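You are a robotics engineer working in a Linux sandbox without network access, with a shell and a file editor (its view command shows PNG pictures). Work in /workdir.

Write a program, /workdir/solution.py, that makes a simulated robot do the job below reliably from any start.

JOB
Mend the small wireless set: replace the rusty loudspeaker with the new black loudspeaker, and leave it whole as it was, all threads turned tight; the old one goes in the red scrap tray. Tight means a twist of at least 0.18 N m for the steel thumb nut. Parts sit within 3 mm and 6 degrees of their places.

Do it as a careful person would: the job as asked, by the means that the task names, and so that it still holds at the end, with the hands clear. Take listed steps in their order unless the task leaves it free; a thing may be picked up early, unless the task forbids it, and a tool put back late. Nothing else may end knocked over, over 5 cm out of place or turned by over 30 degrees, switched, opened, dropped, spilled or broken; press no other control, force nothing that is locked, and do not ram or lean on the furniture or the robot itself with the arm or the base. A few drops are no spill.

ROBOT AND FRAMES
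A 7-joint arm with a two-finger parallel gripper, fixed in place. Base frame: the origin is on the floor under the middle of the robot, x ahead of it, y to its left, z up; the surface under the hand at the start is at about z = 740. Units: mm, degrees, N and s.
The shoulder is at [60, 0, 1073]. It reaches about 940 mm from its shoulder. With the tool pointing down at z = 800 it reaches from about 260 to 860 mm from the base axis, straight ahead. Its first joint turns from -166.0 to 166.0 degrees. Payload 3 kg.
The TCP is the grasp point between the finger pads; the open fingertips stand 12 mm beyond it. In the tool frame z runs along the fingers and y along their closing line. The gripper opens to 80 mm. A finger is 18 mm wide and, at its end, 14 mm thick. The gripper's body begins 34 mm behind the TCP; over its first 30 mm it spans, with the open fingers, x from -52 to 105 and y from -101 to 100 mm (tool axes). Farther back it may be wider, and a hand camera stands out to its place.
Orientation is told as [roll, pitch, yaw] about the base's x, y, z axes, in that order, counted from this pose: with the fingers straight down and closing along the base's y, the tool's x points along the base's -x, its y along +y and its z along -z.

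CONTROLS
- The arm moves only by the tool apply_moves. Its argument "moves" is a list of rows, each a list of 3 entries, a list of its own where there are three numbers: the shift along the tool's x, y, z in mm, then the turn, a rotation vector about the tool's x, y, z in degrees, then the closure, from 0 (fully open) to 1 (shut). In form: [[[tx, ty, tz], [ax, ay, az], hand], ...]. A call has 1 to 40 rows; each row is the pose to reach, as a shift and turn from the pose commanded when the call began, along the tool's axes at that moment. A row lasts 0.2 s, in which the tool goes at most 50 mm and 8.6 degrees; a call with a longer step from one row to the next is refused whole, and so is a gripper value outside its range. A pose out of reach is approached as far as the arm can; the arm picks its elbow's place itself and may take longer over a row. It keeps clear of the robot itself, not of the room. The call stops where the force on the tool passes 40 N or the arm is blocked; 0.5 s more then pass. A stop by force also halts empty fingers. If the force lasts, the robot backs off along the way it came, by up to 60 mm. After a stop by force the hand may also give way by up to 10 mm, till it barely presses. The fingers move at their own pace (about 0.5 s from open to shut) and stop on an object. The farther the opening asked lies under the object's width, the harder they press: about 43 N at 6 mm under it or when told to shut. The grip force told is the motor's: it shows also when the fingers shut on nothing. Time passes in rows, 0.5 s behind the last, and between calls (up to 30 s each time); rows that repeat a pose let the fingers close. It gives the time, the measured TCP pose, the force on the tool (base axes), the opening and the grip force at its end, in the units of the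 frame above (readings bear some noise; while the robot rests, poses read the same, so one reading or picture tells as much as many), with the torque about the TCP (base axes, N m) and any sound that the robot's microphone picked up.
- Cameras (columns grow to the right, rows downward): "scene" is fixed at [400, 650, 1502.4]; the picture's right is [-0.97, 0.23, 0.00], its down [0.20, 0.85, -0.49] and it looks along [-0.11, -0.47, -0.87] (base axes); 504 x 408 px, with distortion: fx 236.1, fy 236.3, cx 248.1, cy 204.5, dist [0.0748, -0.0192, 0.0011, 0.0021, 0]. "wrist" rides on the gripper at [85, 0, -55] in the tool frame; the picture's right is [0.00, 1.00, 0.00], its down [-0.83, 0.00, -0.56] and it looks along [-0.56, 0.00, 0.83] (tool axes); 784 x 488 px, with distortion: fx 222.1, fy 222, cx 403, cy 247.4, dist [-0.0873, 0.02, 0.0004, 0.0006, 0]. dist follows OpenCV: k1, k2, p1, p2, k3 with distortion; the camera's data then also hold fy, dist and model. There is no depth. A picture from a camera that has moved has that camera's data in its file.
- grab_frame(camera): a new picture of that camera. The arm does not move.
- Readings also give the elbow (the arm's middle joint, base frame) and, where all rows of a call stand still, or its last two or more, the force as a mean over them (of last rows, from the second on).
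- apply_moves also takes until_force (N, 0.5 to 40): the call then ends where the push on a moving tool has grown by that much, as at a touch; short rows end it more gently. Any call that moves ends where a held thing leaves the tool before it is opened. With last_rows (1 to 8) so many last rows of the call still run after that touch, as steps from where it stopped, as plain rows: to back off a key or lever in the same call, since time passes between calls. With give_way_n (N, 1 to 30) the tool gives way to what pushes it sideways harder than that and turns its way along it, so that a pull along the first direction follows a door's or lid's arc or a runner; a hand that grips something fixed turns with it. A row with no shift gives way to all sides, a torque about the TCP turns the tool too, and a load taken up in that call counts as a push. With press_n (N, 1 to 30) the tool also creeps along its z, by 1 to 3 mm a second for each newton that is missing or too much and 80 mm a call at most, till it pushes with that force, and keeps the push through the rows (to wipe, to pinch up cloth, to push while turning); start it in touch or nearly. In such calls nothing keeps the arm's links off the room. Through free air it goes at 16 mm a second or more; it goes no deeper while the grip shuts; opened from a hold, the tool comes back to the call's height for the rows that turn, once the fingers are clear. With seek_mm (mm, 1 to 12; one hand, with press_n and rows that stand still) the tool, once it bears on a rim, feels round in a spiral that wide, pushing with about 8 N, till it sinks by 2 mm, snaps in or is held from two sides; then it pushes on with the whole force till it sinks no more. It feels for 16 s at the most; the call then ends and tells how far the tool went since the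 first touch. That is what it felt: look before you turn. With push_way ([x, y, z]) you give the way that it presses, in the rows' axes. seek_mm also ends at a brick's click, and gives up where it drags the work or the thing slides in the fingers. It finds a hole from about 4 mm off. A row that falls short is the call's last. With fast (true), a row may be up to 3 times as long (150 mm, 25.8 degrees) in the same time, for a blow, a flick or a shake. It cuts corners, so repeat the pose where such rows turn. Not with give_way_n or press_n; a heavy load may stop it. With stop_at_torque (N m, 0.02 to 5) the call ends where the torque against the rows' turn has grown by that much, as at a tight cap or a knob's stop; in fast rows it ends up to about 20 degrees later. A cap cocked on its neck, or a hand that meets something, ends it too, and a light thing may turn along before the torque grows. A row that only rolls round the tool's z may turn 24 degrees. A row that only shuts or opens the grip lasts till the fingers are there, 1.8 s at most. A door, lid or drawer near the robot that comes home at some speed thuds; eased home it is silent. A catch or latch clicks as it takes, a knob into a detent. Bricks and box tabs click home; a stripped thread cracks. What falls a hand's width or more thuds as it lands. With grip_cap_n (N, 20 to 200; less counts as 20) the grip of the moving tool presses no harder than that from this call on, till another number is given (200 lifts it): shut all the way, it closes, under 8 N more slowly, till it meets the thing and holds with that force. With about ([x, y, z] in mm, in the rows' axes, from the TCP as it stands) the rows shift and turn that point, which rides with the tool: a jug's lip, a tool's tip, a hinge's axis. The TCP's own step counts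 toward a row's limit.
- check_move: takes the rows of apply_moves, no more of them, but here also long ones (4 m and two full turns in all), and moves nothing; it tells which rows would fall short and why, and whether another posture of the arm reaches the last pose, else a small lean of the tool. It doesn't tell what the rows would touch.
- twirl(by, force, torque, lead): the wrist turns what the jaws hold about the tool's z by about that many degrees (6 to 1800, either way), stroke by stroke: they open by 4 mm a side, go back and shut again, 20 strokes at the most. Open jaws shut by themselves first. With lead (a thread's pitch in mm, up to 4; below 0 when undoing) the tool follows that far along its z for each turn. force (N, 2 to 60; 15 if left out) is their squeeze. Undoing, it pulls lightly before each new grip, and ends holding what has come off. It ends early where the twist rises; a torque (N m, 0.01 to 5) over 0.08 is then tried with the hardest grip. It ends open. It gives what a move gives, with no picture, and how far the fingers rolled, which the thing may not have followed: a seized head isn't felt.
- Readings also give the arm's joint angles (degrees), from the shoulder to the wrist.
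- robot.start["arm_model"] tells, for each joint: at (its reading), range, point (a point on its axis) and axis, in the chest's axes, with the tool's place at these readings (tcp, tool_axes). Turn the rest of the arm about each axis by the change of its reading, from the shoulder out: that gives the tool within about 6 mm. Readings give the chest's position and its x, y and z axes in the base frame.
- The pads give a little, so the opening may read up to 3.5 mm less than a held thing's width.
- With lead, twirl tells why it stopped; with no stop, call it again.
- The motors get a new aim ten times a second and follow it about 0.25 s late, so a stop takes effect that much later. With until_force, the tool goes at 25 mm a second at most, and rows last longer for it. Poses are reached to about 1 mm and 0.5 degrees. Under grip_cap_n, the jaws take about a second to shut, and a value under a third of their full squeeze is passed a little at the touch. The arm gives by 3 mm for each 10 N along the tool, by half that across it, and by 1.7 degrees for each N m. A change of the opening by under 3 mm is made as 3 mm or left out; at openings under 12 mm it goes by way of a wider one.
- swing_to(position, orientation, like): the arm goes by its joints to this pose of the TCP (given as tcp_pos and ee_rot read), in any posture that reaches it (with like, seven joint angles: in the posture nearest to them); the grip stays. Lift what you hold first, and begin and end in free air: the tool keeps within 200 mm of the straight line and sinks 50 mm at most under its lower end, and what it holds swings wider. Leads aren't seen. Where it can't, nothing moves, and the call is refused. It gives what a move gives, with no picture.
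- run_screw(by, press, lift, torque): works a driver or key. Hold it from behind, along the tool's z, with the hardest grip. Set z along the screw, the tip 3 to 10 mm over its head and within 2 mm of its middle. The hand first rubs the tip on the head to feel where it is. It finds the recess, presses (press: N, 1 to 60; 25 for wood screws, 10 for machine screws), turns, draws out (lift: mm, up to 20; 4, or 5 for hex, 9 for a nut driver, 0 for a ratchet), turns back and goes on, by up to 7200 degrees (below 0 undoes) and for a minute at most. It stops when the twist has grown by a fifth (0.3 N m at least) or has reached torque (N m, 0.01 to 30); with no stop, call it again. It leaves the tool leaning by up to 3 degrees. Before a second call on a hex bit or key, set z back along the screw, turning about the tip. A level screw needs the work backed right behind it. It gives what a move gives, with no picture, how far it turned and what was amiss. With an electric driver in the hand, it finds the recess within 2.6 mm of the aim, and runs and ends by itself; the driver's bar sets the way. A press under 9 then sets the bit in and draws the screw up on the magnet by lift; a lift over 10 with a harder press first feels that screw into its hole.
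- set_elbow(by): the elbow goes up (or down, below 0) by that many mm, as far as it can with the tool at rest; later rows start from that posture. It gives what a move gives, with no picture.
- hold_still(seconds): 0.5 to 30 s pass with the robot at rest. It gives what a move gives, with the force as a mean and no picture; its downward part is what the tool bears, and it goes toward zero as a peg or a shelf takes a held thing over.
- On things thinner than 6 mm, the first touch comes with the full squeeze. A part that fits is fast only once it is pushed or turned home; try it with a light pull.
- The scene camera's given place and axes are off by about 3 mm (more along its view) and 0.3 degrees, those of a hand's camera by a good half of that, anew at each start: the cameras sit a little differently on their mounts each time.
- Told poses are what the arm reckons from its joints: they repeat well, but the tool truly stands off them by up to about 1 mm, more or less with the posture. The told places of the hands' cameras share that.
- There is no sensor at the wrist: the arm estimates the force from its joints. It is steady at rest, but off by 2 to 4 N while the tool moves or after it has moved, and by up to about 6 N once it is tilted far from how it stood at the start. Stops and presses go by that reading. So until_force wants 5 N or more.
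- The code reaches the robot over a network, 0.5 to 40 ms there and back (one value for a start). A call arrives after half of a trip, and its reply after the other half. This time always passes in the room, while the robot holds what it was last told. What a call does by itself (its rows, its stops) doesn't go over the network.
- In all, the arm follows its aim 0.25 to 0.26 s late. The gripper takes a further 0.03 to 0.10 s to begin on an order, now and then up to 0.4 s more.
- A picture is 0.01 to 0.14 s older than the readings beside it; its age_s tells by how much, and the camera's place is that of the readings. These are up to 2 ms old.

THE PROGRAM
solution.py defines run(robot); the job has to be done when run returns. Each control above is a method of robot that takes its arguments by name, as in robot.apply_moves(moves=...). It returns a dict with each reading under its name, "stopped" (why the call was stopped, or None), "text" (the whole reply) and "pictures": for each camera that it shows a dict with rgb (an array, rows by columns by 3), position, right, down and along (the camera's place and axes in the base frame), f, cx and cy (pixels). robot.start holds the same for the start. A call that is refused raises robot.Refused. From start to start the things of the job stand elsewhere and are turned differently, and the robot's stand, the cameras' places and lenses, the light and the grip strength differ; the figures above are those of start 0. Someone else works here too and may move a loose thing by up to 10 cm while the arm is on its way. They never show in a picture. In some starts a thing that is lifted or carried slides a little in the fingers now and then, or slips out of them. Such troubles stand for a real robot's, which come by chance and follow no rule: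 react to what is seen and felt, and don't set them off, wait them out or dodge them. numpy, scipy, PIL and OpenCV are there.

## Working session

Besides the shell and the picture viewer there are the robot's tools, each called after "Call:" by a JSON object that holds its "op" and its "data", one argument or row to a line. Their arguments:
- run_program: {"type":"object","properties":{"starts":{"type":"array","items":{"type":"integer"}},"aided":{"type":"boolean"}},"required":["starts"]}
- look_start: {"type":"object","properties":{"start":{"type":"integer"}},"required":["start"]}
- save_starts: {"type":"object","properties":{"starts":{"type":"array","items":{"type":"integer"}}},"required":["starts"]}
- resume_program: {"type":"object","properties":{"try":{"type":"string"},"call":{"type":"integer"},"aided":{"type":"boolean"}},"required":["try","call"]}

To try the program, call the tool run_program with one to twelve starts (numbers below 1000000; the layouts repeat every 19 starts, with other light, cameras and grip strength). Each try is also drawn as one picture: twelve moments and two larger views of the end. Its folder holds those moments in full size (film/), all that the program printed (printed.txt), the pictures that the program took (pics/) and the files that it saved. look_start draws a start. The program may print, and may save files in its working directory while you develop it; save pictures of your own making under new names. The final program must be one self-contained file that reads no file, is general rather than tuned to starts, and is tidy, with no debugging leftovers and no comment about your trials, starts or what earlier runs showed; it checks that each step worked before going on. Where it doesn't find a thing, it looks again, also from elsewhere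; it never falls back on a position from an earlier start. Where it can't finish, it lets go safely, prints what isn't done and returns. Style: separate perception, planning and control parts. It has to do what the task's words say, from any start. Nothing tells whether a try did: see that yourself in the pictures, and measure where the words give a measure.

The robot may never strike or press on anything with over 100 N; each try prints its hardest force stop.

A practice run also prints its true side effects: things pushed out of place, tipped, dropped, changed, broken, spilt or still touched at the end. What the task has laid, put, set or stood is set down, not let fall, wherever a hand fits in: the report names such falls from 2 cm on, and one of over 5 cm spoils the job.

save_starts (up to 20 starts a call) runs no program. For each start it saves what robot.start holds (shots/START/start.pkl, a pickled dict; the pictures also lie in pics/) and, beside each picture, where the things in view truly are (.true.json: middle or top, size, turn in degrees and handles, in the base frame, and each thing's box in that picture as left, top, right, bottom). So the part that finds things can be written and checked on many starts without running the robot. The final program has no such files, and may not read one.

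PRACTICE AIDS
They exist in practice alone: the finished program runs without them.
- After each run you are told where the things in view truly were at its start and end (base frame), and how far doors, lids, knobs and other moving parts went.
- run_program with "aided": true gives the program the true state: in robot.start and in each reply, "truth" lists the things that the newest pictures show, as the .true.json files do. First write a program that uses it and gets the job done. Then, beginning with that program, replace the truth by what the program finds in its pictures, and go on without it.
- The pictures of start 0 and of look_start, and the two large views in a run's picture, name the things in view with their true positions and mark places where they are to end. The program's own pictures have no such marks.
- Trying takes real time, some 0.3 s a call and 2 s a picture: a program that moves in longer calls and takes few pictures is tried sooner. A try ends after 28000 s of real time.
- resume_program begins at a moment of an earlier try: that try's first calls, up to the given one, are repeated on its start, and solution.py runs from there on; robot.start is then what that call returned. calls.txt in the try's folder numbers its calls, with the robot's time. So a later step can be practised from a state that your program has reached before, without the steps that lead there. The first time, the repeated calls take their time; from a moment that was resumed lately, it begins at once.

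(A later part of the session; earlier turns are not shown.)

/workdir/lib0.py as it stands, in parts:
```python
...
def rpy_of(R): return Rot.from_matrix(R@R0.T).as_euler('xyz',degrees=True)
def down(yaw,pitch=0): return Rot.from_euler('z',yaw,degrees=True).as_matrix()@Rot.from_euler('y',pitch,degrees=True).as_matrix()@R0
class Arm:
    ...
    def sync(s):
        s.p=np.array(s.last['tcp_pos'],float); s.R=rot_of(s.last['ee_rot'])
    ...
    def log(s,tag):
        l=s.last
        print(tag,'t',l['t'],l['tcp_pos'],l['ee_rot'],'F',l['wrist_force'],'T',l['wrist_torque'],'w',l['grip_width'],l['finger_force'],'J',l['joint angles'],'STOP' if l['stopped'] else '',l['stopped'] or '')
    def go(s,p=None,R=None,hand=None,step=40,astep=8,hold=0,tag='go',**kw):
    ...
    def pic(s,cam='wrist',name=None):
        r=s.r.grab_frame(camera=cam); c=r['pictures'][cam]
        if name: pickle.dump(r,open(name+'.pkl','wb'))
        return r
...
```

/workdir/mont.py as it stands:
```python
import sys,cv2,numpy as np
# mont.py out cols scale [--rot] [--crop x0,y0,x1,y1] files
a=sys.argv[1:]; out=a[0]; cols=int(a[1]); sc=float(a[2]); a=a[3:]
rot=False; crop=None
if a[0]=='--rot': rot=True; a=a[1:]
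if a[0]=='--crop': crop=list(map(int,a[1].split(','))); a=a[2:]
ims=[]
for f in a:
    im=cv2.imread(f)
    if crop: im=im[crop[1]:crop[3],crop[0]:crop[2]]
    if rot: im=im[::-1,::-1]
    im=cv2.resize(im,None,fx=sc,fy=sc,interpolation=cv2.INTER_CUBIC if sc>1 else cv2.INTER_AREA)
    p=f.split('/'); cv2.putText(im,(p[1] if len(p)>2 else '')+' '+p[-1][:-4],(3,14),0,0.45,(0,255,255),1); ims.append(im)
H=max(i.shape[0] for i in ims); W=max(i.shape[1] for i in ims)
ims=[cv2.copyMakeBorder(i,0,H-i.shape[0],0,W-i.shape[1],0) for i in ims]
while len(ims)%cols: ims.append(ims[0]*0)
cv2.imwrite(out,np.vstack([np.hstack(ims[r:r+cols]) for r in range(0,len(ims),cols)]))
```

View /workdir/v/a.png

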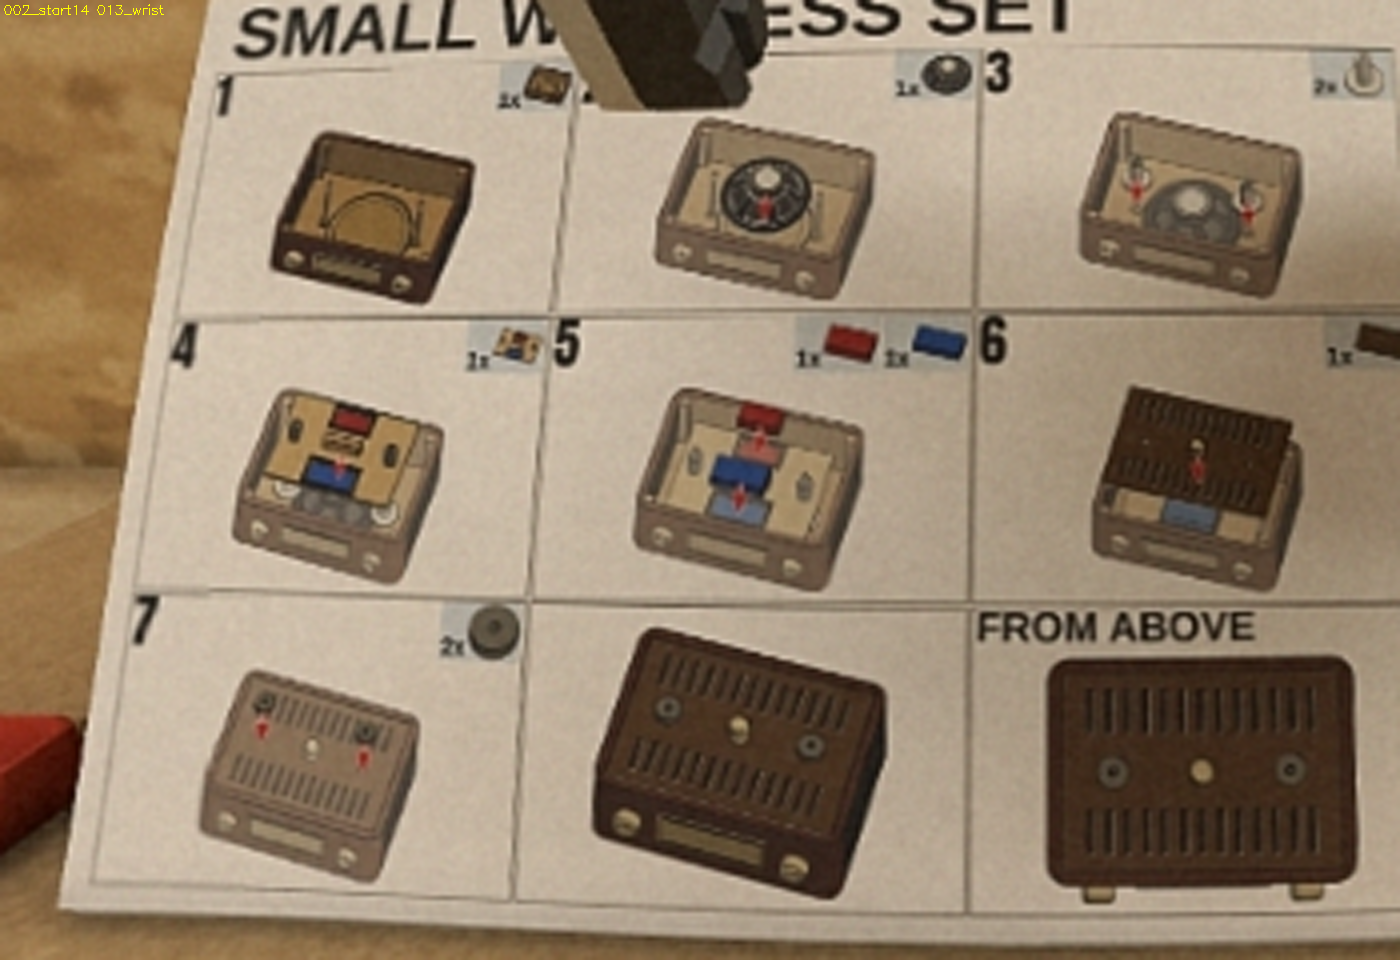

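Call:
{"op": "run_program", "data": {
  "starts": [14],
  "aided": true
}}

```text
start 14: the program ran to its end; ended at 69 s after 6 calls; force stops 0; side effects: none; picture: runs/003_start14/film.png
truly, at the start (base frame, mm): midget radio cabinet middle [654.0, -214.0, 798.0], turned -81.0 degrees; new black loudspeaker middle [707.0, 63.0, 764.0], turned -76.0 degrees; midget back cover middle [661.0, -213.0, 848.0], turned -81.0 degrees; steel thumb nut middle [649.0, -142.0, 848.0], turned -81.0 degrees; steel thumb nut middle [672.0, -284.0, 848.0], turned -81.0 degrees; red scrap tray top [926.0, 112.0, 744.0], turned 90.0 degrees
truly, at the end (base frame, mm): midget radio cabinet middle [653.0, -213.0, 798.0], turned -81.0 degrees; new black loudspeaker middle [707.0, 63.0, 764.0], turned -76.0 degrees; midget back cover middle [660.0, -212.0, 848.0], turned -81.0 degrees; steel thumb nut middle [649.0, -141.0, 850.0], turned 29.0 degrees; steel thumb nut middle [672.0, -283.0, 848.0], turned -81.0 degrees; red scrap tray middle [926.0, 112.0, 754.0], turned -90.0 degrees; radio leaflet middle [1047.0, -221.0, 873.0], turned -90.0 degrees
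go t 3.2 [648.1, -142.0, 919.0] [0.0, -0.1, 99.1] F [0.8, -0.1, -1.8] T [0.07, 0.11, -0.01] w 44.0 0.1 J [7.1, 22.0, -21.7, 114.5, 11.2, 45.6, -120.2]  
go t 5.0 [648.7, -142.1, 855.5] [-0.1, -0.1, 99.0] F [1.8, -1.6, -1.0] T [0.21, 0.35, 0.1] w 44.0 0.0 J [6.3, 29.0, -20.3, 114.8, 15.8, 38.7, -123.1]  
tw t 68.6 [648.8, -141.0, 858.0] [0.2, 0.1, -150.9] F [1.6, -0.2, -1.3] T [0.04, 0.21, -0.06] w 39.2 0.1 J [-44.7, 31.5, 32.2, 114.4, -25.3, 40.7, -205.9]  
t: 68.6
tcp_pos: [648.8, -141.0, 858.0]
ee_rot: [0.2, 0.1, -150.9]
wrist_force: [1.6, -0.2, -1.3]
mean force: [1.46, -0.03, -1.41]
wrist_torque: [0.04, 0.21, -0.06]
grip_width: 39.2
finger_force: 0.1
joint angles: [-44.7, 31.5, 32.2, 114.4, -25.3, 40.7, -205.9]
elbow: [251.1, -127.0, 1306.1]
chest position: [0.1, 0.0, 1073.0]
chest axes: [[1.0, 0.0, 0.0], [0.0, 1.0, 0.0], [0.0, 0.0, 1.0]]
fingers rolled: -830.0
strokes: 6
    {'name': 'midget radio cabinet', 'centre': [653.0, -213.0, 798.0], 'size': [249.0, 194.0, 116.0], 'yaw': -81.0, 'tilt': 0, 'foot_top_z': [740.0, 856.0]}
    {'name': 'new black loudspeaker', 'centre': [707.0, 63.0, 764.0], 'size': [120.0, 120.0, 48.0], 'yaw': -76.0, 'tilt': 0, 'foot_top_z': [740.0, 788.0]}
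    {'name': 'midget back cover', 'centre': [660.0, -212.0, 848.0], 'size': [227.0, 157.0, 23.0], 'yaw': -81.0, 'tilt': 0, 'foot_top_z': [836.0, 859.0]}
    {'name': 'steel thumb nut', 'centre': [649.0, -141.0, 850.0], 'size': [26.0, 26.0, 15.0], 'yaw': 29.0, 'tilt': 0, 'foot_top_z': [842.0, 857.0]}
    {'name': 'steel thumb nut', 'centre': [672.0, -283.0, 848.0], 'size': [26.0, 26.0, 15.0], 'yaw': -81.0, 'tilt': 0, 'foot_top_z': [840.0, 855.0]}
    {'name': 'red scrap tray', 'top': [926.0, 112.0, 744.0], 'size': [150.0, 150.0], 'yaw': 90.0}
    {'name': 'red scrap tray', 'centre': [926.0, 112.0, 754.0], 'size': [160.0, 160.0, 28.0], 'yaw': -90.0, 'tilt': 0, 'foot_top_z': [740.0, 768.0]}
    {'name': 'radio leaflet', 'centre': [1047.0, -221.0, 873.0], 'size': [420.0, 193.0, 265.0], 'yaw': -90.0, 'tilt': 0, 'foot_top_z': [740.0, 1005.0]}
```

```bash
cd /workdir; cat runs/003_start14/calls.txt; P=runs/003_start14/pics; ls $P; python3 mont.py v/a.png 2 1.2 $P/00[1-9]_wrist.png
cat > ex2.py <<'E'
def show(r):
    for t in r['truth']:
        if 'shirt' not in t['name'] and 'tray' not in t['name'] and 'leaflet' not in t['name']: print('   ',{k:v for k,v in t.items() if k!='box'})
def run(robot):
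    a=Arm(robot)
    for i in range(4):
        t0=time.time()
        r=robot.twirl(by=-1800,force=30,lead=-1.0); a.last=r; a.log('tw'); print(r['text'].split('chest axes')[1], time.time()-t0); a.sync()
        show(a.pic())
        if r['finger_force']>3: break
E
cat lib0.py ex2.py > solution.py
```

```text
1 3.2 s apply_moves
2 3.3 s grab_frame
3 5.0 s apply_moves
4 5.0 s grab_frame
5 68.6 s twirl
6 68.6 s grab_frame
000_scene.json
000_scene.png
000_wrist.json
000_wrist.png
002_wrist.json
002_wrist.png
004_wrist.json
004_wrist.png
008_wrist.json
008_wrist.png
```

View /workdir/v/a.png

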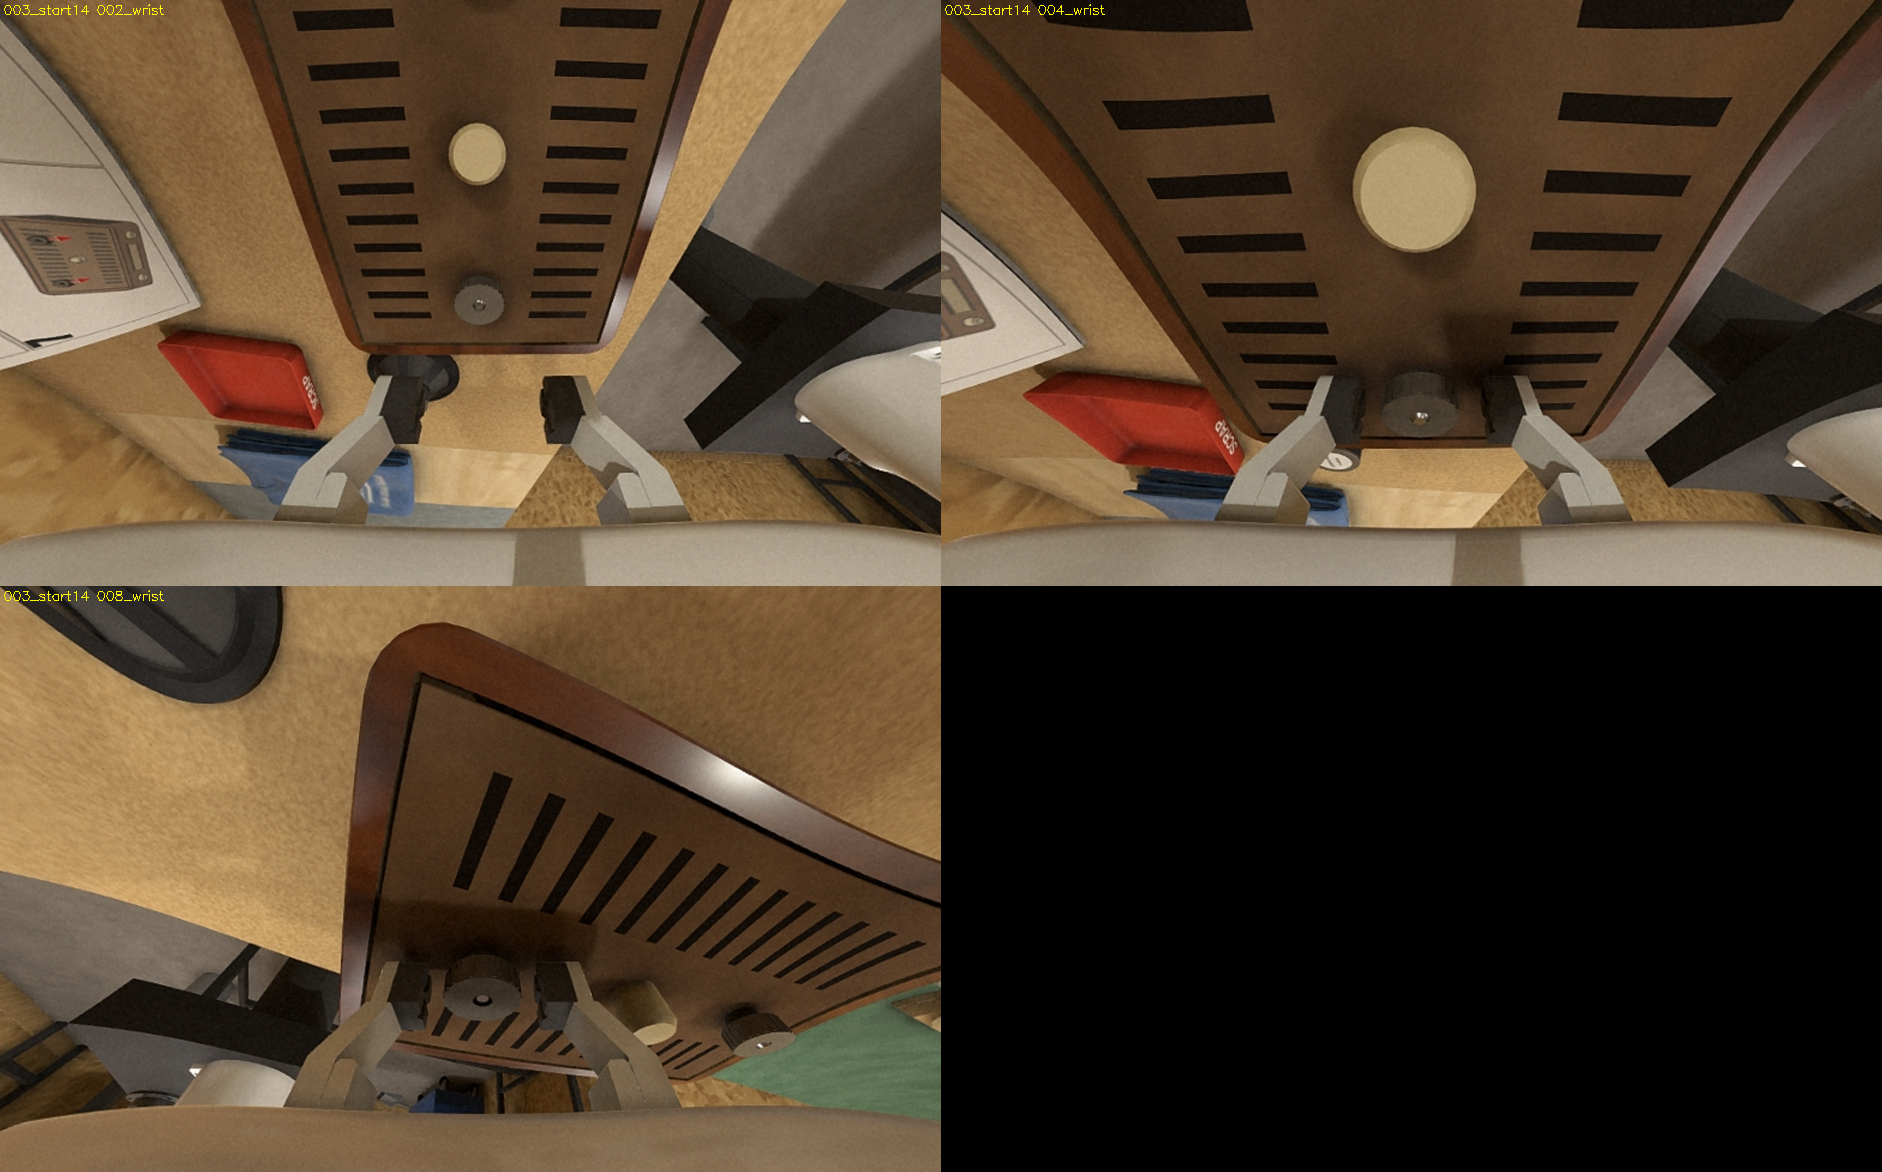

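Call:
{"op": "resume_program", "data": {
  "try": "003_start14",
  "call": 6,
  "aided": true
}}

```text
start 14: the program ran to its end; ended at 185 s after 4 calls; force stops 0; side effects: mr nut0 is still touched; picture: runs/004_start14/film.png
truly, at the start (base frame, mm): midget radio cabinet middle [654.0, -214.0, 798.0], turned -81.0 degrees; new black loudspeaker middle [707.0, 63.0, 764.0], turned -76.0 degrees; midget back cover middle [661.0, -213.0, 848.0], turned -81.0 degrees; steel thumb nut middle [649.0, -142.0, 848.0], turned -81.0 degrees; steel thumb nut middle [672.0, -284.0, 848.0], turned -81.0 degrees; red scrap tray top [926.0, 112.0, 744.0], turned 90.0 degrees
truly, at the end (base frame, mm): midget radio cabinet middle [653.0, -213.0, 798.0], turned -81.0 degrees; new black loudspeaker middle [707.0, 63.0, 764.0], turned -76.0 degrees; midget back cover middle [660.0, -212.0, 848.0], turned -81.0 degrees; steel thumb nut middle [648.0, -141.0, 859.0], turned 30.0 degrees; steel thumb nut middle [672.0, -283.0, 848.0], turned -81.0 degrees; radio leaflet middle [1047.0, -221.0, 873.0], turned -90.0 degrees
tw t 140.9 [648.8, -140.7, 860.9] [-0.4, 0.2, -149.9] F [0.1, -1.6, -1.0] T [0.29, 0.03, -0.08] w 39.2 0.1 J [-49.2, 33.0, 37.1, 113.9, -28.5, 42.5, -205.1]  
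: [[1.0, 0.0, 0.0], [0.0, 1.0, 0.0], [0.0, 0.0, 1.0]]
fingers rolled: -900.0
strokes: 6 96.73439812660217
    {'name': 'midget radio cabinet', 'centre': [653.0, -213.0, 798.0], 'size': [249.0, 194.0, 116.0], 'yaw': -81.0, 'tilt': 0, 'foot_top_z': [740.0, 856.0]}
    {'name': 'new black loudspeaker', 'centre': [707.0, 63.0, 764.0], 'size': [120.0, 120.0, 48.0], 'yaw': -76.0, 'tilt': 0, 'foot_top_z': [740.0, 788.0]}
    {'name': 'midget back cover', 'centre': [660.0, -212.0, 848.0], 'size': [227.0, 157.0, 23.0], 'yaw': -81.0, 'tilt': 0, 'foot_top_z': [836.0, 859.0]}
    {'name': 'steel thumb nut', 'centre': [648.0, -141.0, 852.0], 'size': [26.0, 26.0, 15.0], 'yaw': -150.0, 'tilt': 0, 'foot_top_z': [845.0, 860.0]}
    {'name': 'steel thumb nut', 'centre': [672.0, -283.0, 848.0], 'size': [26.0, 26.0, 15.0], 'yaw': -81.0, 'tilt': 0, 'foot_top_z': [840.0, 855.0]}
tw t 184.5 [648.4, -140.8, 867.6] [-0.4, -0.1, -149.5] F [0.1, -0.9, -1.3] T [0.2, -0.01, -0.01] w 25.2 26.4 J [-48.9, 32.0, 36.9, 113.9, -27.4, 43.3, -206.1] STOP it has come off its thread and is still held
: [[1.0, 0.0, 0.0], [0.0, 1.0, 0.0], [0.0, 0.0, 1.0]]
fingers rolled: -540.0
strokes: 4
stopped: it has come off its thread and is still held 53.395004749298096
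    {'name': 'midget radio cabinet', 'centre': [653.0, -213.0, 798.0], 'size': [249.0, 194.0, 116.0], 'yaw': -81.0, 'tilt': 0, 'foot_top_z': [740.0, 856.0]}
    {'name': 'new black loudspeaker', 'centre': [707.0, 63.0, 764.0], 'size': [120.0, 120.0, 48.0], 'yaw': -76.0, 'tilt': 0, 'foot_top_z': [740.0, 788.0]}
    {'name': 'midget back cover', 'centre': [660.0, -212.0, 848.0], 'size': [227.0, 157.0, 23.0], 'yaw': -81.0, 'tilt': 0, 'foot_top_z': [836.0, 859.0]}
    {'name': 'steel thumb nut', 'centre': [648.0, -141.0, 859.0], 'size': [26.0, 26.0, 15.0], 'yaw': 30.0, 'tilt': 1, 'foot_top_z': [851.0, 867.0]}
    {'name': 'steel thumb nut', 'centre': [672.0, -283.0, 848.0], 'size': [26.0, 26.0, 15.0], 'yaw': -81.0, 'tilt': 0, 'foot_top_z': [840.0, 855.0]}
```

```bash
cd /workdir; cat runs/004_start14/calls.txt; cat >> lib0.py <<'E'
def show(r):
    for t in r['truth']:
        if 'shirt' not in t['name'] and 'tray' not in t['name'] and 'leaflet' not in t['name']: print('   ',t['name'],[v for k,v in t.items() if k not in('box','name')])
def yaw_of(R): return rpy_of(R)[2]
def roll(a,deg,dz=0,hold=0,step=24,**kw):
    n=int(np.ceil(abs(deg)/step))
    rows=[[[0,0,dz*(i+1)/n],[0,0,deg*(i+1)/n],a.hand] for i in range(n)]
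    rows+=[rows[-1]]*hold
    a.last=a.r.apply_moves(moves=rows,**kw); a.log('roll')
    if a.last['stopped']: a.sync(); return a.last
    a.p=a.p+a.R@np.array([0,0,dz]); a.R=a.R@Rot.from_rotvec([0,0,deg],degrees=True).as_matrix()
    return a.last
def grip(a,w,**kw):
    a.hand=float(np.clip(1-w/80,0,1)); a.last=a.r.apply_moves(moves=[[[0,0,0],[0,0,0],a.hand]],**kw); a.log('grip'); return a.last
E
cat > ex2.py <<'E'
def run(robot):
    a=Arm(robot); a.hand=1.0
    a.go(a.p+[0,0,40]); a.pic()
    roll(a,170)
    a.go([520,-30,900],down(0))
    a.go([520,-30,775])
    a.go([520,-30,750],until_force=6)
    grip(a,44); a.go([520,-30,800]); show(a.pic())
    a.go([520,-30,900])
    a.go([672,-283,900],down(0))
    roll(a,100-a.last['joint angles'][6])
    a.go([672,-283,856],step=15,hold=1)
    for i in range(9):
        t0=time.time()
        grip(a,0,grip_cap_n=30)
        try:
            roll(a,-288,dz=-0.8)
        except robot.Refused as e:
            print(e); roll(a,-288); 
        a.go(a.p+[0,0,1.0],hold=2,tag='pull'); print(a.last.get('mean force'))
        fz=a.last['wrist_force'][2]
        a.go(a.p+[0,0,-1.0],tag='back')
        show(a.pic()) if i in(0,5,6,7) else None
        if i==7: break
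        grip(a,36); roll(a,288)
        print('real',time.time()-t0)
E
cat lib0.py ex2.py > solution.py
```

```text
1 3.2 s apply_moves
2 3.3 s grab_frame
3 5.0 s apply_moves
4 5.0 s grab_frame
5 68.6 s twirl
6 68.6 s grab_frame
7 140.9 s twirl
8 140.9 s grab_frame
9 184.5 s twirl
10 184.5 s grab_frame
```

Call:
{"op": "resume_program", "data": {
  "try": "004_start14",
  "call": 10,
  "aided": true
}}

```text
start 14: the program ran to its end; ended at 275 s after 63 calls; force stops 0; side effects: mr nut1 is still touched; picture: runs/005_start14/film.png
truly, at the start (base frame, mm): midget radio cabinet middle [654.0, -214.0, 798.0], turned -81.0 degrees; new black loudspeaker middle [707.0, 63.0, 764.0], turned -76.0 degrees; midget back cover middle [661.0, -213.0, 848.0], turned -81.0 degrees; steel thumb nut middle [649.0, -142.0, 848.0], turned -81.0 degrees; steel thumb nut middle [672.0, -284.0, 848.0], turned -81.0 degrees; red scrap tray top [926.0, 112.0, 744.0], turned 90.0 degrees
truly, at the end (base frame, mm): midget radio cabinet middle [653.0, -213.0, 798.0], turned -81.0 degrees; new black loudspeaker middle [707.0, 63.0, 764.0], turned -76.0 degrees; midget back cover middle [660.0, -212.0, 848.0], turned -81.0 degrees; steel thumb nut middle [519.0, -30.0, 747.0], turned 179.0 degrees; steel thumb nut middle [672.0, -283.0, 854.0], turned 63.0 degrees; silver valve screen middle [765.0, -628.0, 771.0], turned -90.0 degrees; radio leaflet middle [1047.0, -221.0, 873.0], turned -90.0 degrees; silver valve screen middle [841.0, -628.0, 771.0], turned -90.0 degrees; cream tuning drum middle [736.0, -712.0, 758.0], turned -90.0 degrees
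   midget radio cabinet [[653.0, -213.0, 798.0], [249.0, 194.0, 116.0], -81.0, 0, [740.0, 856.0]]
    new black loudspeaker [[707.0, 63.0, 764.0], [120.0, 120.0, 48.0], -76.0, 0, [740.0, 788.0]]
    midget back cover [[660.0, -212.0, 848.0], [227.0, 157.0, 23.0], -81.0, 0, [836.0, 859.0]]
    steel thumb nut [[519.0, -30.0, 747.0], [26.0, 26.0, 15.0], 179.0, 0, [740.0, 755.0]]
    steel thumb nut [[672.0, -283.0, 853.0], [26.0, 26.0, 15.0], 136.0, 0, [846.0, 861.0]]
    silver valve screen [[765.0, -628.0, 771.0], [40.0, 40.0, 62.0], -90.0, 0, [740.0, 802.0]]
    silver valve screen [[841.0, -628.0, 771.0], [40.0, 40.0, 62.0], -90.0, 0, [740.0, 802.0]]
    cream tuning drum [[736.0, -712.0, 758.0], [50.0, 50.0, 24.0], -90.0, 0, [746.0, 770.0]]
grip t 266.4 [671.6, -283.3, 861.2] [0.1, -0.1, 165.4] F [1.7, 0.2, -1.6] T [0.05, 0.13, 0.1] w 36.2 0.1 J [-57.8, 44.5, 38.8, 96.3, -34.2, 51.7, -170.4]  
roll t 269.4 [672.3, -283.8, 861.5] [-0.1, 0.2, -122.9] F [1.7, -0.9, -0.3] T [0.17, 0.2, 0.06] w 36.2 0.1 J [-12.8, 37.5, -13.7, 97.6, 11.7, 46.4, 90.9]  
real 13.768792390823364
grip t 270.6 [672.0, -282.9, 861.6] [-0.1, 0.2, -122.4] F [1.1, -0.4, -2.0] T [0.17, 0.0, 0.03] w 24.8 26.6 J [-12.8, 37.4, -13.6, 97.7, 11.6, 46.4, 90.6]  
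roll t 273.5 [671.7, -282.8, 862.2] [0.3, -0.1, 165.6] F [1.5, -0.8, -0.9] T [0.1, 0.09, 0.03] w 24.8 26.3 J [-57.2, 44.1, 38.2, 96.3, -33.7, 51.6, -170.8]  
pull t 274.6 [671.8, -283.1, 863.3] [0.3, -0.1, 165.4] F [1.8, -0.6, -1.4] T [0.11, 0.12, -0.07] w 24.8 26.8 J [-57.1, 44.0, 38.1, 96.3, -33.6, 51.7, -170.7]  
[1.87, -0.53, -1.43]
back t 275.3 [672.0, -283.0, 862.1] [0.3, -0.1, 165.4] F [1.8, -1.4, -1.1] T [0.21, 0.07, -0.04] w 24.8 25.8 J [-57.1, 44.1, 38.1, 96.2, -33.7, 51.6, -170.6]  
    midget radio cabinet [[653.0, -213.0, 798.0], [249.0, 194.0, 116.0], -81.0, 0, [740.0, 856.0]]
    new black loudspeaker [[707.0, 63.0, 764.0], [120.0, 120.0, 48.0], -76.0, 0, [740.0, 788.0]]
    midget back cover [[660.0, -212.0, 848.0], [227.0, 157.0, 23.0], -81.0, 0, [836.0, 859.0]]
    steel thumb nut [[519.0, -30.0, 747.0], [26.0, 26.0, 15.0], 179.0, 0, [740.0, 755.0]]
    steel thumb nut [[672.0, -283.0, 854.0], [26.0, 26.0, 15.0], 63.0, 1, [846.0, 861.0]]
    silver valve screen [[765.0, -628.0, 771.0], [40.0, 40.0, 62.0], -90.0, 0, [740.0, 802.0]]
    silver valve screen [[841.0, -628.0, 771.0], [40.0, 40.0, 62.0], -90.0, 0, [740.0, 802.0]]
    cream tuning drum [[736.0, -712.0, 758.0], [50.0, 50.0, 24.0], -90.0, 0, [746.0, 770.0]]
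```

```bash
cd /workdir; grep -v -e valve -e drum -e cabinet -e speaker -e cover runs/005_start14/printed.txt | cut -c1-170; ls runs/005_start14/pics
```

```text
go t 185.2 [648.4, -140.7, 907.7] [-0.4, -0.1, -149.6] F [0.5, -1.2, -2.0] T [0.27, 0.06, -0.05] w 24.9 43.9 J [-54.3, 29.2, 43.4, 113.6, -26.5, 47.9, -206.6]  
roll t 187.4 [648.7, -140.6, 907.9] [0.1, 0.2, 41.1] F [1.4, -0.3, -3.1] T [0.07, 0.13, 0.07] w 24.9 44.3 J [-26.7, 22.3, 13.9, 114.6, -7.6, 44.1, -49.5]  
go t 189.1 [519.2, -29.5, 899.6] [0.0, 0.0, 0.1] F [2.1, -1.7, -0.8] T [0.21, 0.28, 0.09] w 24.9 44.3 J [-17.9, 2.4, 14.1, 145.0, -1.1, 32.6, -2.9]  
go t 190.4 [520.3, -30.4, 774.8] [0.0, -0.2, 0.1] F [1.7, -1.6, -0.9] T [0.25, 0.15, 0.0] w 24.9 44.1 J [-15.4, 23.0, 9.1, 142.8, -13.9, 14.7, 6.3]  
go t 192.1 [520.0, -30.0, 755.9] [0.0, -0.1, 0.1] F [2.5, 0.0, -1.2] T [0.17, 0.23, 0.02] w 24.9 43.9 J [-13.9, 26.3, 7.4, 141.8, -15.1, 12.4, 7.3] STOP stopped in row 1:
grip t 193.0 [520.0, -30.0, 755.8] [0.0, -0.1, 0.1] F [2.4, -0.1, -0.9] T [0.18, 0.22, 0.02] w 43.9 0.1 J [-13.9, 26.3, 7.4, 141.8, -15.1, 12.4, 7.3]  
go t 193.9 [519.4, -30.3, 799.8] [0.0, -0.2, 0.1] F [0.2, -0.4, -0.1] T [0.2, 0.11, -0.02] w 43.9 0.0 J [-17.1, 18.6, 11.3, 144.0, -11.5, 17.9, 4.5]  
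    steel thumb nut [[519.0, -30.0, 747.0], [26.0, 26.0, 15.0], 179.0, 0, [740.0, 755.0]]
    steel thumb nut [[672.0, -283.0, 848.0], [26.0, 26.0, 15.0], -81.0, 0, [840.0, 855.0]]
go t 195.1 [520.0, -29.6, 900.2] [0.0, -0.2, 0.1] F [0.1, -1.0, -0.7] T [0.26, 0.07, -0.16] w 43.9 0.0 J [-20.1, 2.4, 16.3, 144.9, -1.2, 32.6, -2.9]  
go t 197.4 [671.8, -283.5, 898.9] [0.1, 0.0, 0.1] F [0.3, -1.4, -1.8] T [0.28, 0.05, 0.06] w 43.9 0.1 J [-30.3, 33.1, 6.2, 97.7, -4.3, 49.5, -22.4]  
roll t 199.1 [671.9, -282.8, 899.9] [-0.2, -0.1, -122.9] F [0.0, -0.6, -1.3] T [0.05, 0.06, 0.03] w 43.9 0.0 J [-12.3, 33.9, -14.4, 97.3, 10.2, 50.3, 92.0]  
go t 200.4 [671.7, -283.1, 855.4] [-0.2, -0.2, -122.4] F [1.9, -2.5, 0.5] T [0.31, 0.12, 0.06] w 43.9 0.0 J [-12.9, 38.0, -13.6, 97.6, 11.4, 45.9, 90.8]  
grip t 201.9 [671.8, -283.3, 855.5] [-0.3, -0.1, -122.5] F [1.7, -2.7, 0.4] T [0.24, 0.11, 0.0] w 24.8 26.7 J [-12.9, 38.1, -13.6, 97.3, 11.4, 46.3, 90.8]  
roll t 204.9 [671.3, -282.5, 856.6] [0.2, 0.0, 165.8] F [-0.7, 1.6, -1.4] T [0.12, 0.13, 0.05] w 24.8 25.4 J [-57.7, 44.9, 38.7, 96.5, -34.7, 51.1, -170.4]  
pull t 206.1 [671.3, -282.6, 856.6] [0.2, 0.0, 165.7] F [-0.4, 1.2, -3.3] T [0.12, 0.12, 0.08] w 24.8 26.5 J [-57.7, 44.9, 38.6, 96.5, -34.7, 51.1, -170.4]  
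[-0.42, 1.17, -3.34]
back t 206.8 [671.3, -282.6, 856.6] [0.2, 0.0, 165.7] F [-1.4, 1.5, -1.3] T [0.12, 0.12, 0.07] w 24.8 25.8 J [-57.6, 44.9, 38.6, 96.4, -34.7, 51.2, -170.4]  
    steel thumb nut [[519.0, -30.0, 747.0], [26.0, 26.0, 15.0], 179.0, 0, [740.0, 755.0]]
    steel thumb nut [[672.0, -283.0, 848.0], [26.0, 26.0, 15.0], -152.0, 0, [841.0, 856.0]]
grip t 207.7 [671.7, -283.5, 856.6] [0.2, 0.0, 165.7] F [0.0, -0.4, -1.9] T [0.0, 0.1, 0.06] w 35.8 0.0 J [-57.6, 45.0, 38.6, 96.2, -34.7, 51.3, -170.5]  
roll t 210.6 [672.2, -282.8, 856.3] [-0.2, -0.1, -122.9] F [1.6, 0.1, -2.4] T [0.01, 0.06, 0.05] w 35.8 0.1 J [-12.1, 38.1, -14.4, 97.4, 12.3, 46.3, 90.8]  
real 23.54237151145935
grip t 211.8 [672.2, -282.9, 856.3] [-0.3, -0.1, -122.5] F [0.1, 0.2, -2.2] T [0.0, -0.02, 0.11] w 25.2 26.5 J [-12.2, 38.1, -14.3, 97.3, 12.1, 46.4, 90.5]  
roll t 214.7 [671.9, -282.6, 857.1] [0.1, 0.1, 165.6] F [0.6, -0.2, -1.7] T [0.15, -0.11, -0.02] w 25.2 26.0 J [-57.4, 44.7, 38.3, 96.4, -34.3, 51.0, -170.5]  
pull t 215.8 [671.9, -282.6, 857.1] [0.1, 0.1, 165.4] F [0.4, -0.5, -4.4] T [0.13, -0.13, -0.03] w 25.2 26.5 J [-57.4, 44.6, 38.3, 96.5, -34.2, 51.0, -170.4]  
[0.59, -0.59, -4.05]
back t 216.5 [671.9, -282.6, 857.1] [0.1, 0.1, 165.4] F [-0.6, -0.2, -1.7] T [0.13, -0.14, -0.04] w 25.2 26.0 J [-57.3, 44.7, 38.2, 96.4, -34.2, 51.0, -170.4]  
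grip t 217.4 [671.9, -282.6, 857.1] [0.1, 0.1, 165.4] F [0.5, -1.0, -1.8] T [0.23, -0.06, -0.01] w 36.2 0.1 J [-57.4, 44.7, 38.2, 96.5, -34.2, 51.0, -170.4]  
roll t 220.3 [671.9, -283.8, 856.8] [-0.1, 0.1, -122.9] F [2.2, -1.5, 0.3] T [0.22, 0.19, 0.06] w 36.2 0.1 J [-13.4, 37.9, -13.0, 97.4, 11.2, 46.1, 91.2]  
real 19.679012537002563
grip t 221.7 [672.1, -282.8, 857.3] [-0.1, 0.1, -122.3] F [3.0, -0.4, -1.0] T [0.01, 0.26, 0.04] w 24.8 25.9 J [-13.5, 37.8, -12.9, 97.6, 11.1, 46.0, 90.8]  
roll t 224.6 [672.0, -282.9, 858.1] [0.0, -0.2, 165.7] F [-0.1, -0.4, -0.9] T [0.11, -0.07, -0.1] w 24.8 26.0 J [-56.9, 44.5, 37.8, 96.2, -33.4, 51.3, -171.2]  
pull t 225.7 [672.0, -282.9, 858.1] [-0.1, -0.2, 165.6] F [-0.4, -0.2, -3.6] T [0.11, -0.05, -0.09] w 24.8 25.6 J [-56.9, 44.5, 37.8, 96.2, -33.3, 51.3, -171.1]  
[-0.15, -0.21, -3.45]
back t 226.4 [671.9, -282.9, 858.1] [-0.1, -0.2, 165.5] F [-1.0, 0.1, -1.0] T [0.13, -0.03, -0.1] w 24.8 26.3 J [-56.9, 44.5, 37.8, 96.2, -33.3, 51.3, -171.1]  
grip t 227.3 [672.0, -282.9, 858.1] [-0.1, -0.2, 165.5] F [-0.2, -0.6, -0.7] T [0.22, -0.02, -0.12] w 35.8 0.0 J [-56.9, 44.5, 37.8, 96.2, -33.3, 51.3, -171.1]  
roll t 230.2 [671.6, -283.5, 857.8] [0.0, 0.1, -122.7] F [0.0, 0.5, -1.2] T [0.14, 0.12, 0.12] w 35.8 0.0 J [-12.5, 37.8, -14.0, 97.7, 12.1, 46.0, 90.6]  
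real 21.822511434555054
grip t 231.6 [671.6, -283.4, 858.1] [0.0, 0.1, -122.4] F [0.0, -0.3, -1.1] T [0.17, 0.06, 0.02] w 25.1 25.8 J [-12.6, 37.8, -13.9, 97.7, 12.0, 46.0, 90.3]  
roll t 234.5 [671.5, -282.6, 858.9] [0.1, -0.2, 165.7] F [-0.5, 2.6, -0.4] T [0.17, 0.1, -0.09] w 25.0 26.0 J [-57.5, 44.7, 38.6, 96.2, -34.1, 51.6, -170.8]  
pull t 235.6 [671.5, -282.6, 858.9] [0.1, -0.3, 165.7] F [0.0, 2.5, -2.3] T [0.15, 0.09, -0.11] w 25.0 25.9 J [-57.5, 44.7, 38.5, 96.2, -34.1, 51.7, -170.8]  
[0.07, 2.53, -2.42]
back t 236.3 [671.5, -282.6, 858.9] [0.1, -0.2, 165.7] F [-0.7, 2.9, -0.5] T [0.16, 0.1, -0.12] w 25.0 25.9 J [-57.5, 44.7, 38.5, 96.2, -34.1, 51.7, -170.7]  
grip t 237.2 [672.0, -283.5, 858.8] [0.1, -0.2, 165.7] F [1.2, 0.1, -0.7] T [0.14, 0.16, 0.03] w 36.0 0.1 J [-57.4, 44.7, 38.4, 96.0, -34.0, 51.7, -170.9]  
roll t 240.2 [672.1, -283.1, 858.5] [0.0, 0.2, -122.7] F [-0.3, -0.9, -1.5] T [0.11, -0.07, 0.03] w 36.0 0.1 J [-13.4, 37.6, -13.0, 97.7, 11.3, 46.0, 91.1]  
real 18.375919103622437
grip t 241.3 [672.1, -283.0, 858.6] [-0.2, 0.2, -122.7] F [0.4, -1.6, -1.0] T [0.26, 0.1, 0.03] w 25.1 26.3 J [-13.5, 37.7, -13.0, 97.5, 11.2, 46.3, 91.0]  
roll t 244.2 [671.8, -282.6, 859.7] [0.1, -0.2, 165.7] F [-0.5, 0.2, -2.1] T [0.34, 0.27, -0.03] w 25.0 25.3 J [-57.9, 44.9, 39.1, 96.1, -34.6, 51.9, -170.6]  
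pull t 245.3 [671.8, -282.6, 859.7] [0.0, -0.2, 165.8] F [0.0, 1.0, -3.1] T [0.24, 0.21, 0.0] w 25.0 25.6 J [-57.8, 44.9, 39.0, 96.1, -34.4, 51.9, -170.8]  
[0.04, 1.14, -3.24]
back t 246.0 [671.8, -282.6, 859.7] [0.0, -0.2, 165.7] F [1.5, -0.8, -2.4] T [0.24, 0.22, 0.01] w 25.0 25.8 J [-57.8, 44.8, 39.0, 96.1, -34.4, 51.8, -170.6]  
grip t 246.9 [671.8, -282.6, 859.7] [0.0, -0.2, 165.7] F [2.2, -1.2, -2.5] T [0.2, 0.29, -0.06] w 36.0 0.0 J [-57.8, 44.8, 39.0, 96.2, -34.4, 51.8, -170.6]  
roll t 249.9 [671.7, -283.1, 859.6] [0.1, 0.2, -122.8] F [0.5, -0.8, -2.0] T [0.16, -0.06, 0.02] w 36.0 0.1 J [-12.5, 37.5, -14.1, 97.9, 12.1, 45.9, 90.6]  
real 16.758116960525513
grip t 251.0 [672.1, -282.7, 859.6] [-0.1, -0.1, -122.5] F [0.5, -0.5, -1.2] T [0.04, -0.09, -0.14] w 24.8 26.1 J [-12.3, 37.7, -14.1, 97.6, 11.8, 46.3, 90.7]  
roll t 253.9 [672.0, -282.7, 860.4] [0.3, -0.1, 165.7] F [0.5, -1.0, -0.5] T [0.14, 0.01, -0.03] w 24.8 25.7 J [-57.1, 44.3, 38.2, 96.3, -33.9, 51.5, -170.9]  
pull t 255.0 [672.0, -282.8, 860.4] [0.3, -0.1, 165.5] F [0.4, -0.7, -3.2] T [0.11, -0.01, -0.03] w 24.8 26.4 J [-57.1, 44.3, 38.1, 96.3, -33.8, 51.5, -170.7]  
[0.66, -0.78, -3.0]
back t 255.7 [672.0, -282.8, 860.4] [0.3, -0.1, 165.5] F [-0.1, -0.4, -0.6] T [0.13, 0.02, -0.05] w 24.8 25.8 J [-57.1, 44.3, 38.1, 96.2, -33.8, 51.5, -170.7]  
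    steel thumb nut [[519.0, -30.0, 747.0], [26.0, 26.0, 15.0], 179.0, 0, [740.0, 755.0]]
    steel thumb nut [[672.0, -283.0, 852.0], [26.0, 26.0, 15.0], -152.0, 0, [845.0, 860.0]]
grip t 256.7 [672.1, -282.7, 860.4] [0.3, -0.1, 165.5] F [0.3, -0.3, -1.0] T [0.11, 0.04, -0.08] w 35.8 0.0 J [-57.1, 44.3, 38.1, 96.2, -33.8, 51.5, -170.7]  
roll t 259.6 [672.0, -283.2, 860.7] [-0.3, -0.1, -122.7] F [1.1, -1.5, -2.8] T [0.24, 0.16, -0.11] w 35.8 0.0 J [-13.1, 37.5, -13.4, 97.4, 11.1, 46.8, 91.2]  
real 20.702415704727173
grip t 260.7 [672.0, -283.2, 860.7] [-0.3, 0.0, -122.6] F [1.3, -1.1, -2.9] T [0.22, 0.18, -0.1] w 25.2 26.3 J [-13.2, 37.5, -13.3, 97.5, 11.2, 46.6, 91.1]  
roll t 263.6 [671.7, -282.6, 861.7] [0.1, 0.0, 165.8] F [-1.0, 2.7, -0.6] T [0.26, 0.08, 0.03] w 25.2 26.8 J [-57.9, 44.5, 39.0, 96.3, -34.4, 51.7, -170.7]  
pull t 264.8 [671.7, -282.6, 861.7] [0.1, -0.1, 165.8] F [-1.1, 2.5, -0.7] T [0.24, 0.07, 0.05] w 25.2 26.2 J [-57.9, 44.5, 39.0, 96.3, -34.4, 51.8, -170.7]  
[-1.09, 2.5, -0.66]
back t 265.5 [671.7, -282.6, 861.7] [0.1, -0.1, 165.8] F [-1.0, 2.5, -0.6] T [0.24, 0.07, 0.05] w 25.2 26.3 J [-57.9, 44.5, 39.0, 96.3, -34.4, 51.8, -170.7]  
    steel thumb nut [[519.0, -30.0, 747.0], [26.0, 26.0, 15.0], 179.0, 0, [740.0, 755.0]]
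    steel thumb nut [[672.0, -283.0, 853.0], [26.0, 26.0, 15.0], 136.0, 0, [846.0, 861.0]]
grip t 266.4 [671.6, -283.3, 861.2] [0.1, -0.1, 165.4] F [1.7, 0.2, -1.6] T [0.05, 0.13, 0.1] w 36.2 0.1 J [-57.8, 44.5, 38.8, 96.3, -34.2, 51.7, -170.4]  
roll t 269.4 [672.3, -283.8, 861.5] [-0.1, 0.2, -122.9] F [1.7, -0.9, -0.3] T [0.17, 0.2, 0.06] w 36.2 0.1 J [-12.8, 37.5, -13.7, 97.6, 11.7, 46.4, 90.9]  
real 13.768792390823364
grip t 270.6 [672.0, -282.9, 861.6] [-0.1, 0.2, -122.4] F [1.1, -0.4, -2.0] T [0.17, 0.0, 0.03] w 24.8 26.6 J [-12.8, 37.4, -13.6, 97.7, 11.6, 46.4, 90.6]  
roll t 273.5 [671.7, -282.8, 862.2] [0.3, -0.1, 165.6] F [1.5, -0.8, -0.9] T [0.1, 0.09, 0.03] w 24.8 26.3 J [-57.2, 44.1, 38.2, 96.3, -33.7, 51.6, -170.8]  
pull t 274.6 [671.8, -283.1, 863.3] [0.3, -0.1, 165.4] F [1.8, -0.6, -1.4] T [0.11, 0.12, -0.07] w 24.8 26.8 J [-57.1, 44.0, 38.1, 96.3, -33.6, 51.7, -170.7]  
[1.87, -0.53, -1.43]
back t 275.3 [672.0, -283.0, 862.1] [0.3, -0.1, 165.4] F [1.8, -1.4, -1.1] T [0.21, 0.07, -0.04] w 24.8 25.8 J [-57.1, 44.1, 38.1, 96.2, -33.7, 51.6, -170.6]  
    steel thumb nut [[519.0, -30.0, 747.0], [26.0, 26.0, 15.0], 179.0, 0, [740.0, 755.0]]
    steel thumb nut [[672.0, -283.0, 854.0], [26.0, 26.0, 15.0], 63.0, 1, [846.0, 861.0]]
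016_wrist.json
016_wrist.png
018_wrist.json
018_wrist.png
025_wrist.json
025_wrist.png
036_wrist.json
036_wrist.png
070_wrist.json
070_wrist.png
078_wrist.json
078_wrist.png
086_wrist.json
086_wrist.png
```

```bash
cd /workdir; tail -2 runs/005_start14/calls.txt; sed -i "s/if 'shirt' not in t\['name'\] and/if not any(w in t['name'] for w in ('shirt','valve','drum')) and/" lib0.py
cat > ex2.py <<'E'
def run(robot):
    a=Arm(robot); a.hand=1.0
    a.go(a.p+[0,0,40])
    roll(a,165)
    a.go([520,30,900],down(0))
    a.go([520,30,770])
    a.go([520,30,750],until_force=6)
    grip(a,44); a.go([520,30,910])
    a.go([660,-212,910],down(9)); a.pic()
    a.go([660,-212,855],step=20,hold=1)
    grip(a,0,grip_cap_n=200)
    a.go([660,-212,875],step=5,until_force=15)
    a.go([660,-212,930],hold=2); show(a.pic())
    a.go([660,-470,930],down(9)) 
    a.go([660,-450,780]); 
    a.go([660,-450,750],until_force=6)
    grip(a,60); a.go([660,-450,920]); show(a.pic())
    a.go([700,-213,930],down(9)); show(a.pic())
    a.go([720,-213,910],down(9,25)); a.pic()
    a.go([640,-213,910],down(9)); a.pic()
    a.go([660,-170,910],down(99)); show(a.pic())
E
cat lib0.py ex2.py > solution.py
```

```text
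72 275.3 s apply_moves
73 275.3 s grab_frame
```

Call:
{"op": "resume_program", "data": {
  "try": "005_start14",
  "call": 73,
  "aided": true
}}

```text
start 14: the program ran to its end; ended at 309 s after 28 calls; force stops 0; side effects: none; picture: runs/006_start14/film.png
truly, at the start (base frame, mm): midget radio cabinet middle [654.0, -214.0, 798.0], turned -81.0 degrees; new black loudspeaker middle [707.0, 63.0, 764.0], turned -76.0 degrees; midget back cover middle [661.0, -213.0, 848.0], turned -81.0 degrees; steel thumb nut middle [649.0, -142.0, 848.0], turned -81.0 degrees; steel thumb nut middle [672.0, -284.0, 848.0], turned -81.0 degrees; red scrap tray top [926.0, 112.0, 744.0], turned 90.0 degrees
truly, at the end (base frame, mm): midget radio cabinet middle [653.0, -213.0, 798.0], turned -81.0 degrees; new black loudspeaker middle [707.0, 63.0, 764.0], turned -76.0 degrees; plywood shelf middle [659.0, -212.0, 819.0], turned -81.0 degrees; blue battery pack middle [617.0, -219.0, 816.0], turned -81.0 degrees; red wireless module middle [702.0, -205.0, 819.0], turned -81.0 degrees; midget back cover middle [662.0, -453.0, 751.0], turned -81.0 degrees; steel thumb nut middle [519.0, -30.0, 747.0], turned 179.0 degrees; steel thumb nut middle [518.0, 30.0, 747.0], turned -102.0 degrees; red scrap tray top [926.0, 112.0, 744.0], turned 90.0 degrees; radio leaflet middle [1047.0, -221.0, 873.0], turned -90.0 degrees; red scrap tray middle [926.0, 112.0, 754.0], turned -90.0 degrees
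09.0, 828.0]]
    midget back cover [[662.0, -453.0, 751.0], [227.0, 157.0, 23.0], -81.0, 0, [740.0, 763.0]]
    steel thumb nut [[519.0, -30.0, 747.0], [26.0, 26.0, 15.0], 179.0, 0, [740.0, 755.0]]
    steel thumb nut [[518.0, 30.0, 747.0], [26.0, 26.0, 15.0], -102.0, 0, [740.0, 755.0]]
    rusty loudspeaker [[660.0, -212.0, 774.0], [120.0, 120.0, 48.0], -81.0, 0, [750.0, 798.0]]
go t 302.1 [699.6, -212.8, 931.4] [0.2, 0.3, 9.4] F [1.4, -1.3, -0.9] T [0.31, 0.08, -0.05] w 60.0 0.1 J [-31.8, 31.4, 15.6, 96.5, -10.0, 53.9, -21.9]  
    midget radio cabinet [[653.0, -213.0, 798.0], [249.0, 194.0, 116.0], -81.0, 0, [740.0, 856.0]]
    new black loudspeaker [[707.0, 63.0, 764.0], [120.0, 120.0, 48.0], -76.0, 0, [740.0, 788.0]]
    plywood shelf [[659.0, -212.0, 819.0], [184.0, 128.0, 34.0], -81.0, 2, [800.0, 839.0]]
    blue battery pack [[617.0, -219.0, 816.0], [70.0, 32.0, 19.0], -81.0, 2, [806.0, 826.0]]
    red wireless module [[702.0, -205.0, 819.0], [54.0, 28.0, 18.0], -81.0, 2, [809.0, 828.0]]
    midget back cover [[662.0, -453.0, 751.0], [227.0, 157.0, 23.0], -81.0, 0, [740.0, 763.0]]
    steel thumb nut [[519.0, -30.0, 747.0], [26.0, 26.0, 15.0], 179.0, 0, [740.0, 755.0]]
    steel thumb nut [[518.0, 30.0, 747.0], [26.0, 26.0, 15.0], -102.0, 0, [740.0, 755.0]]
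go t 304.2 [719.8, -211.5, 911.2] [0.5, 25.0, 9.6] F [0.1, -2.8, -1.3] T [0.3, -0.01, -0.01] w 60.0 0.1 J [-20.5, 54.1, 10.1, 57.2, -17.0, 93.0, -19.7]  
go t 305.6 [639.0, -211.8, 910.9] [0.3, 0.2, 9.4] F [0.1, 0.9, -2.5] T [0.12, 0.02, 0.02] w 60.0 0.1 J [-34.5, 23.8, 15.2, 111.8, -8.2, 45.7, -24.1]  
go t 308.6 [659.5, -168.9, 911.1] [0.2, -0.2, 99.3] F [-0.7, -0.9, -0.2] T [0.17, -0.12, 0.12] w 60.0 0.0 J [-44.7, 27.7, 31.2, 109.8, -18.8, 47.8, -102.9]  
    midget radio cabinet [[653.0, -213.0, 798.0], [249.0, 194.0, 116.0], -81.0, 0, [740.0, 856.0]]
    new black loudspeaker [[707.0, 63.0, 764.0], [120.0, 120.0, 48.0], -76.0, 0, [740.0, 788.0]]
    plywood shelf [[659.0, -212.0, 819.0], [184.0, 128.0, 34.0], -81.0, 2, [800.0, 839.0]]
    blue battery pack [[617.0, -219.0, 816.0], [70.0, 32.0, 19.0], -81.0, 2, [806.0, 826.0]]
    red wireless module [[702.0, -205.0, 819.0], [54.0, 28.0, 18.0], -81.0, 2, [809.0, 828.0]]
    midget back cover [[662.0, -453.0, 751.0], [227.0, 157.0, 23.0], -81.0, 0, [740.0, 763.0]]
    steel thumb nut [[519.0, -30.0, 747.0], [26.0, 26.0, 15.0], 179.0, 0, [740.0, 755.0]]
    steel thumb nut [[518.0, 30.0, 747.0], [26.0, 26.0, 15.0], -102.0, 0, [740.0, 755.0]]
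```

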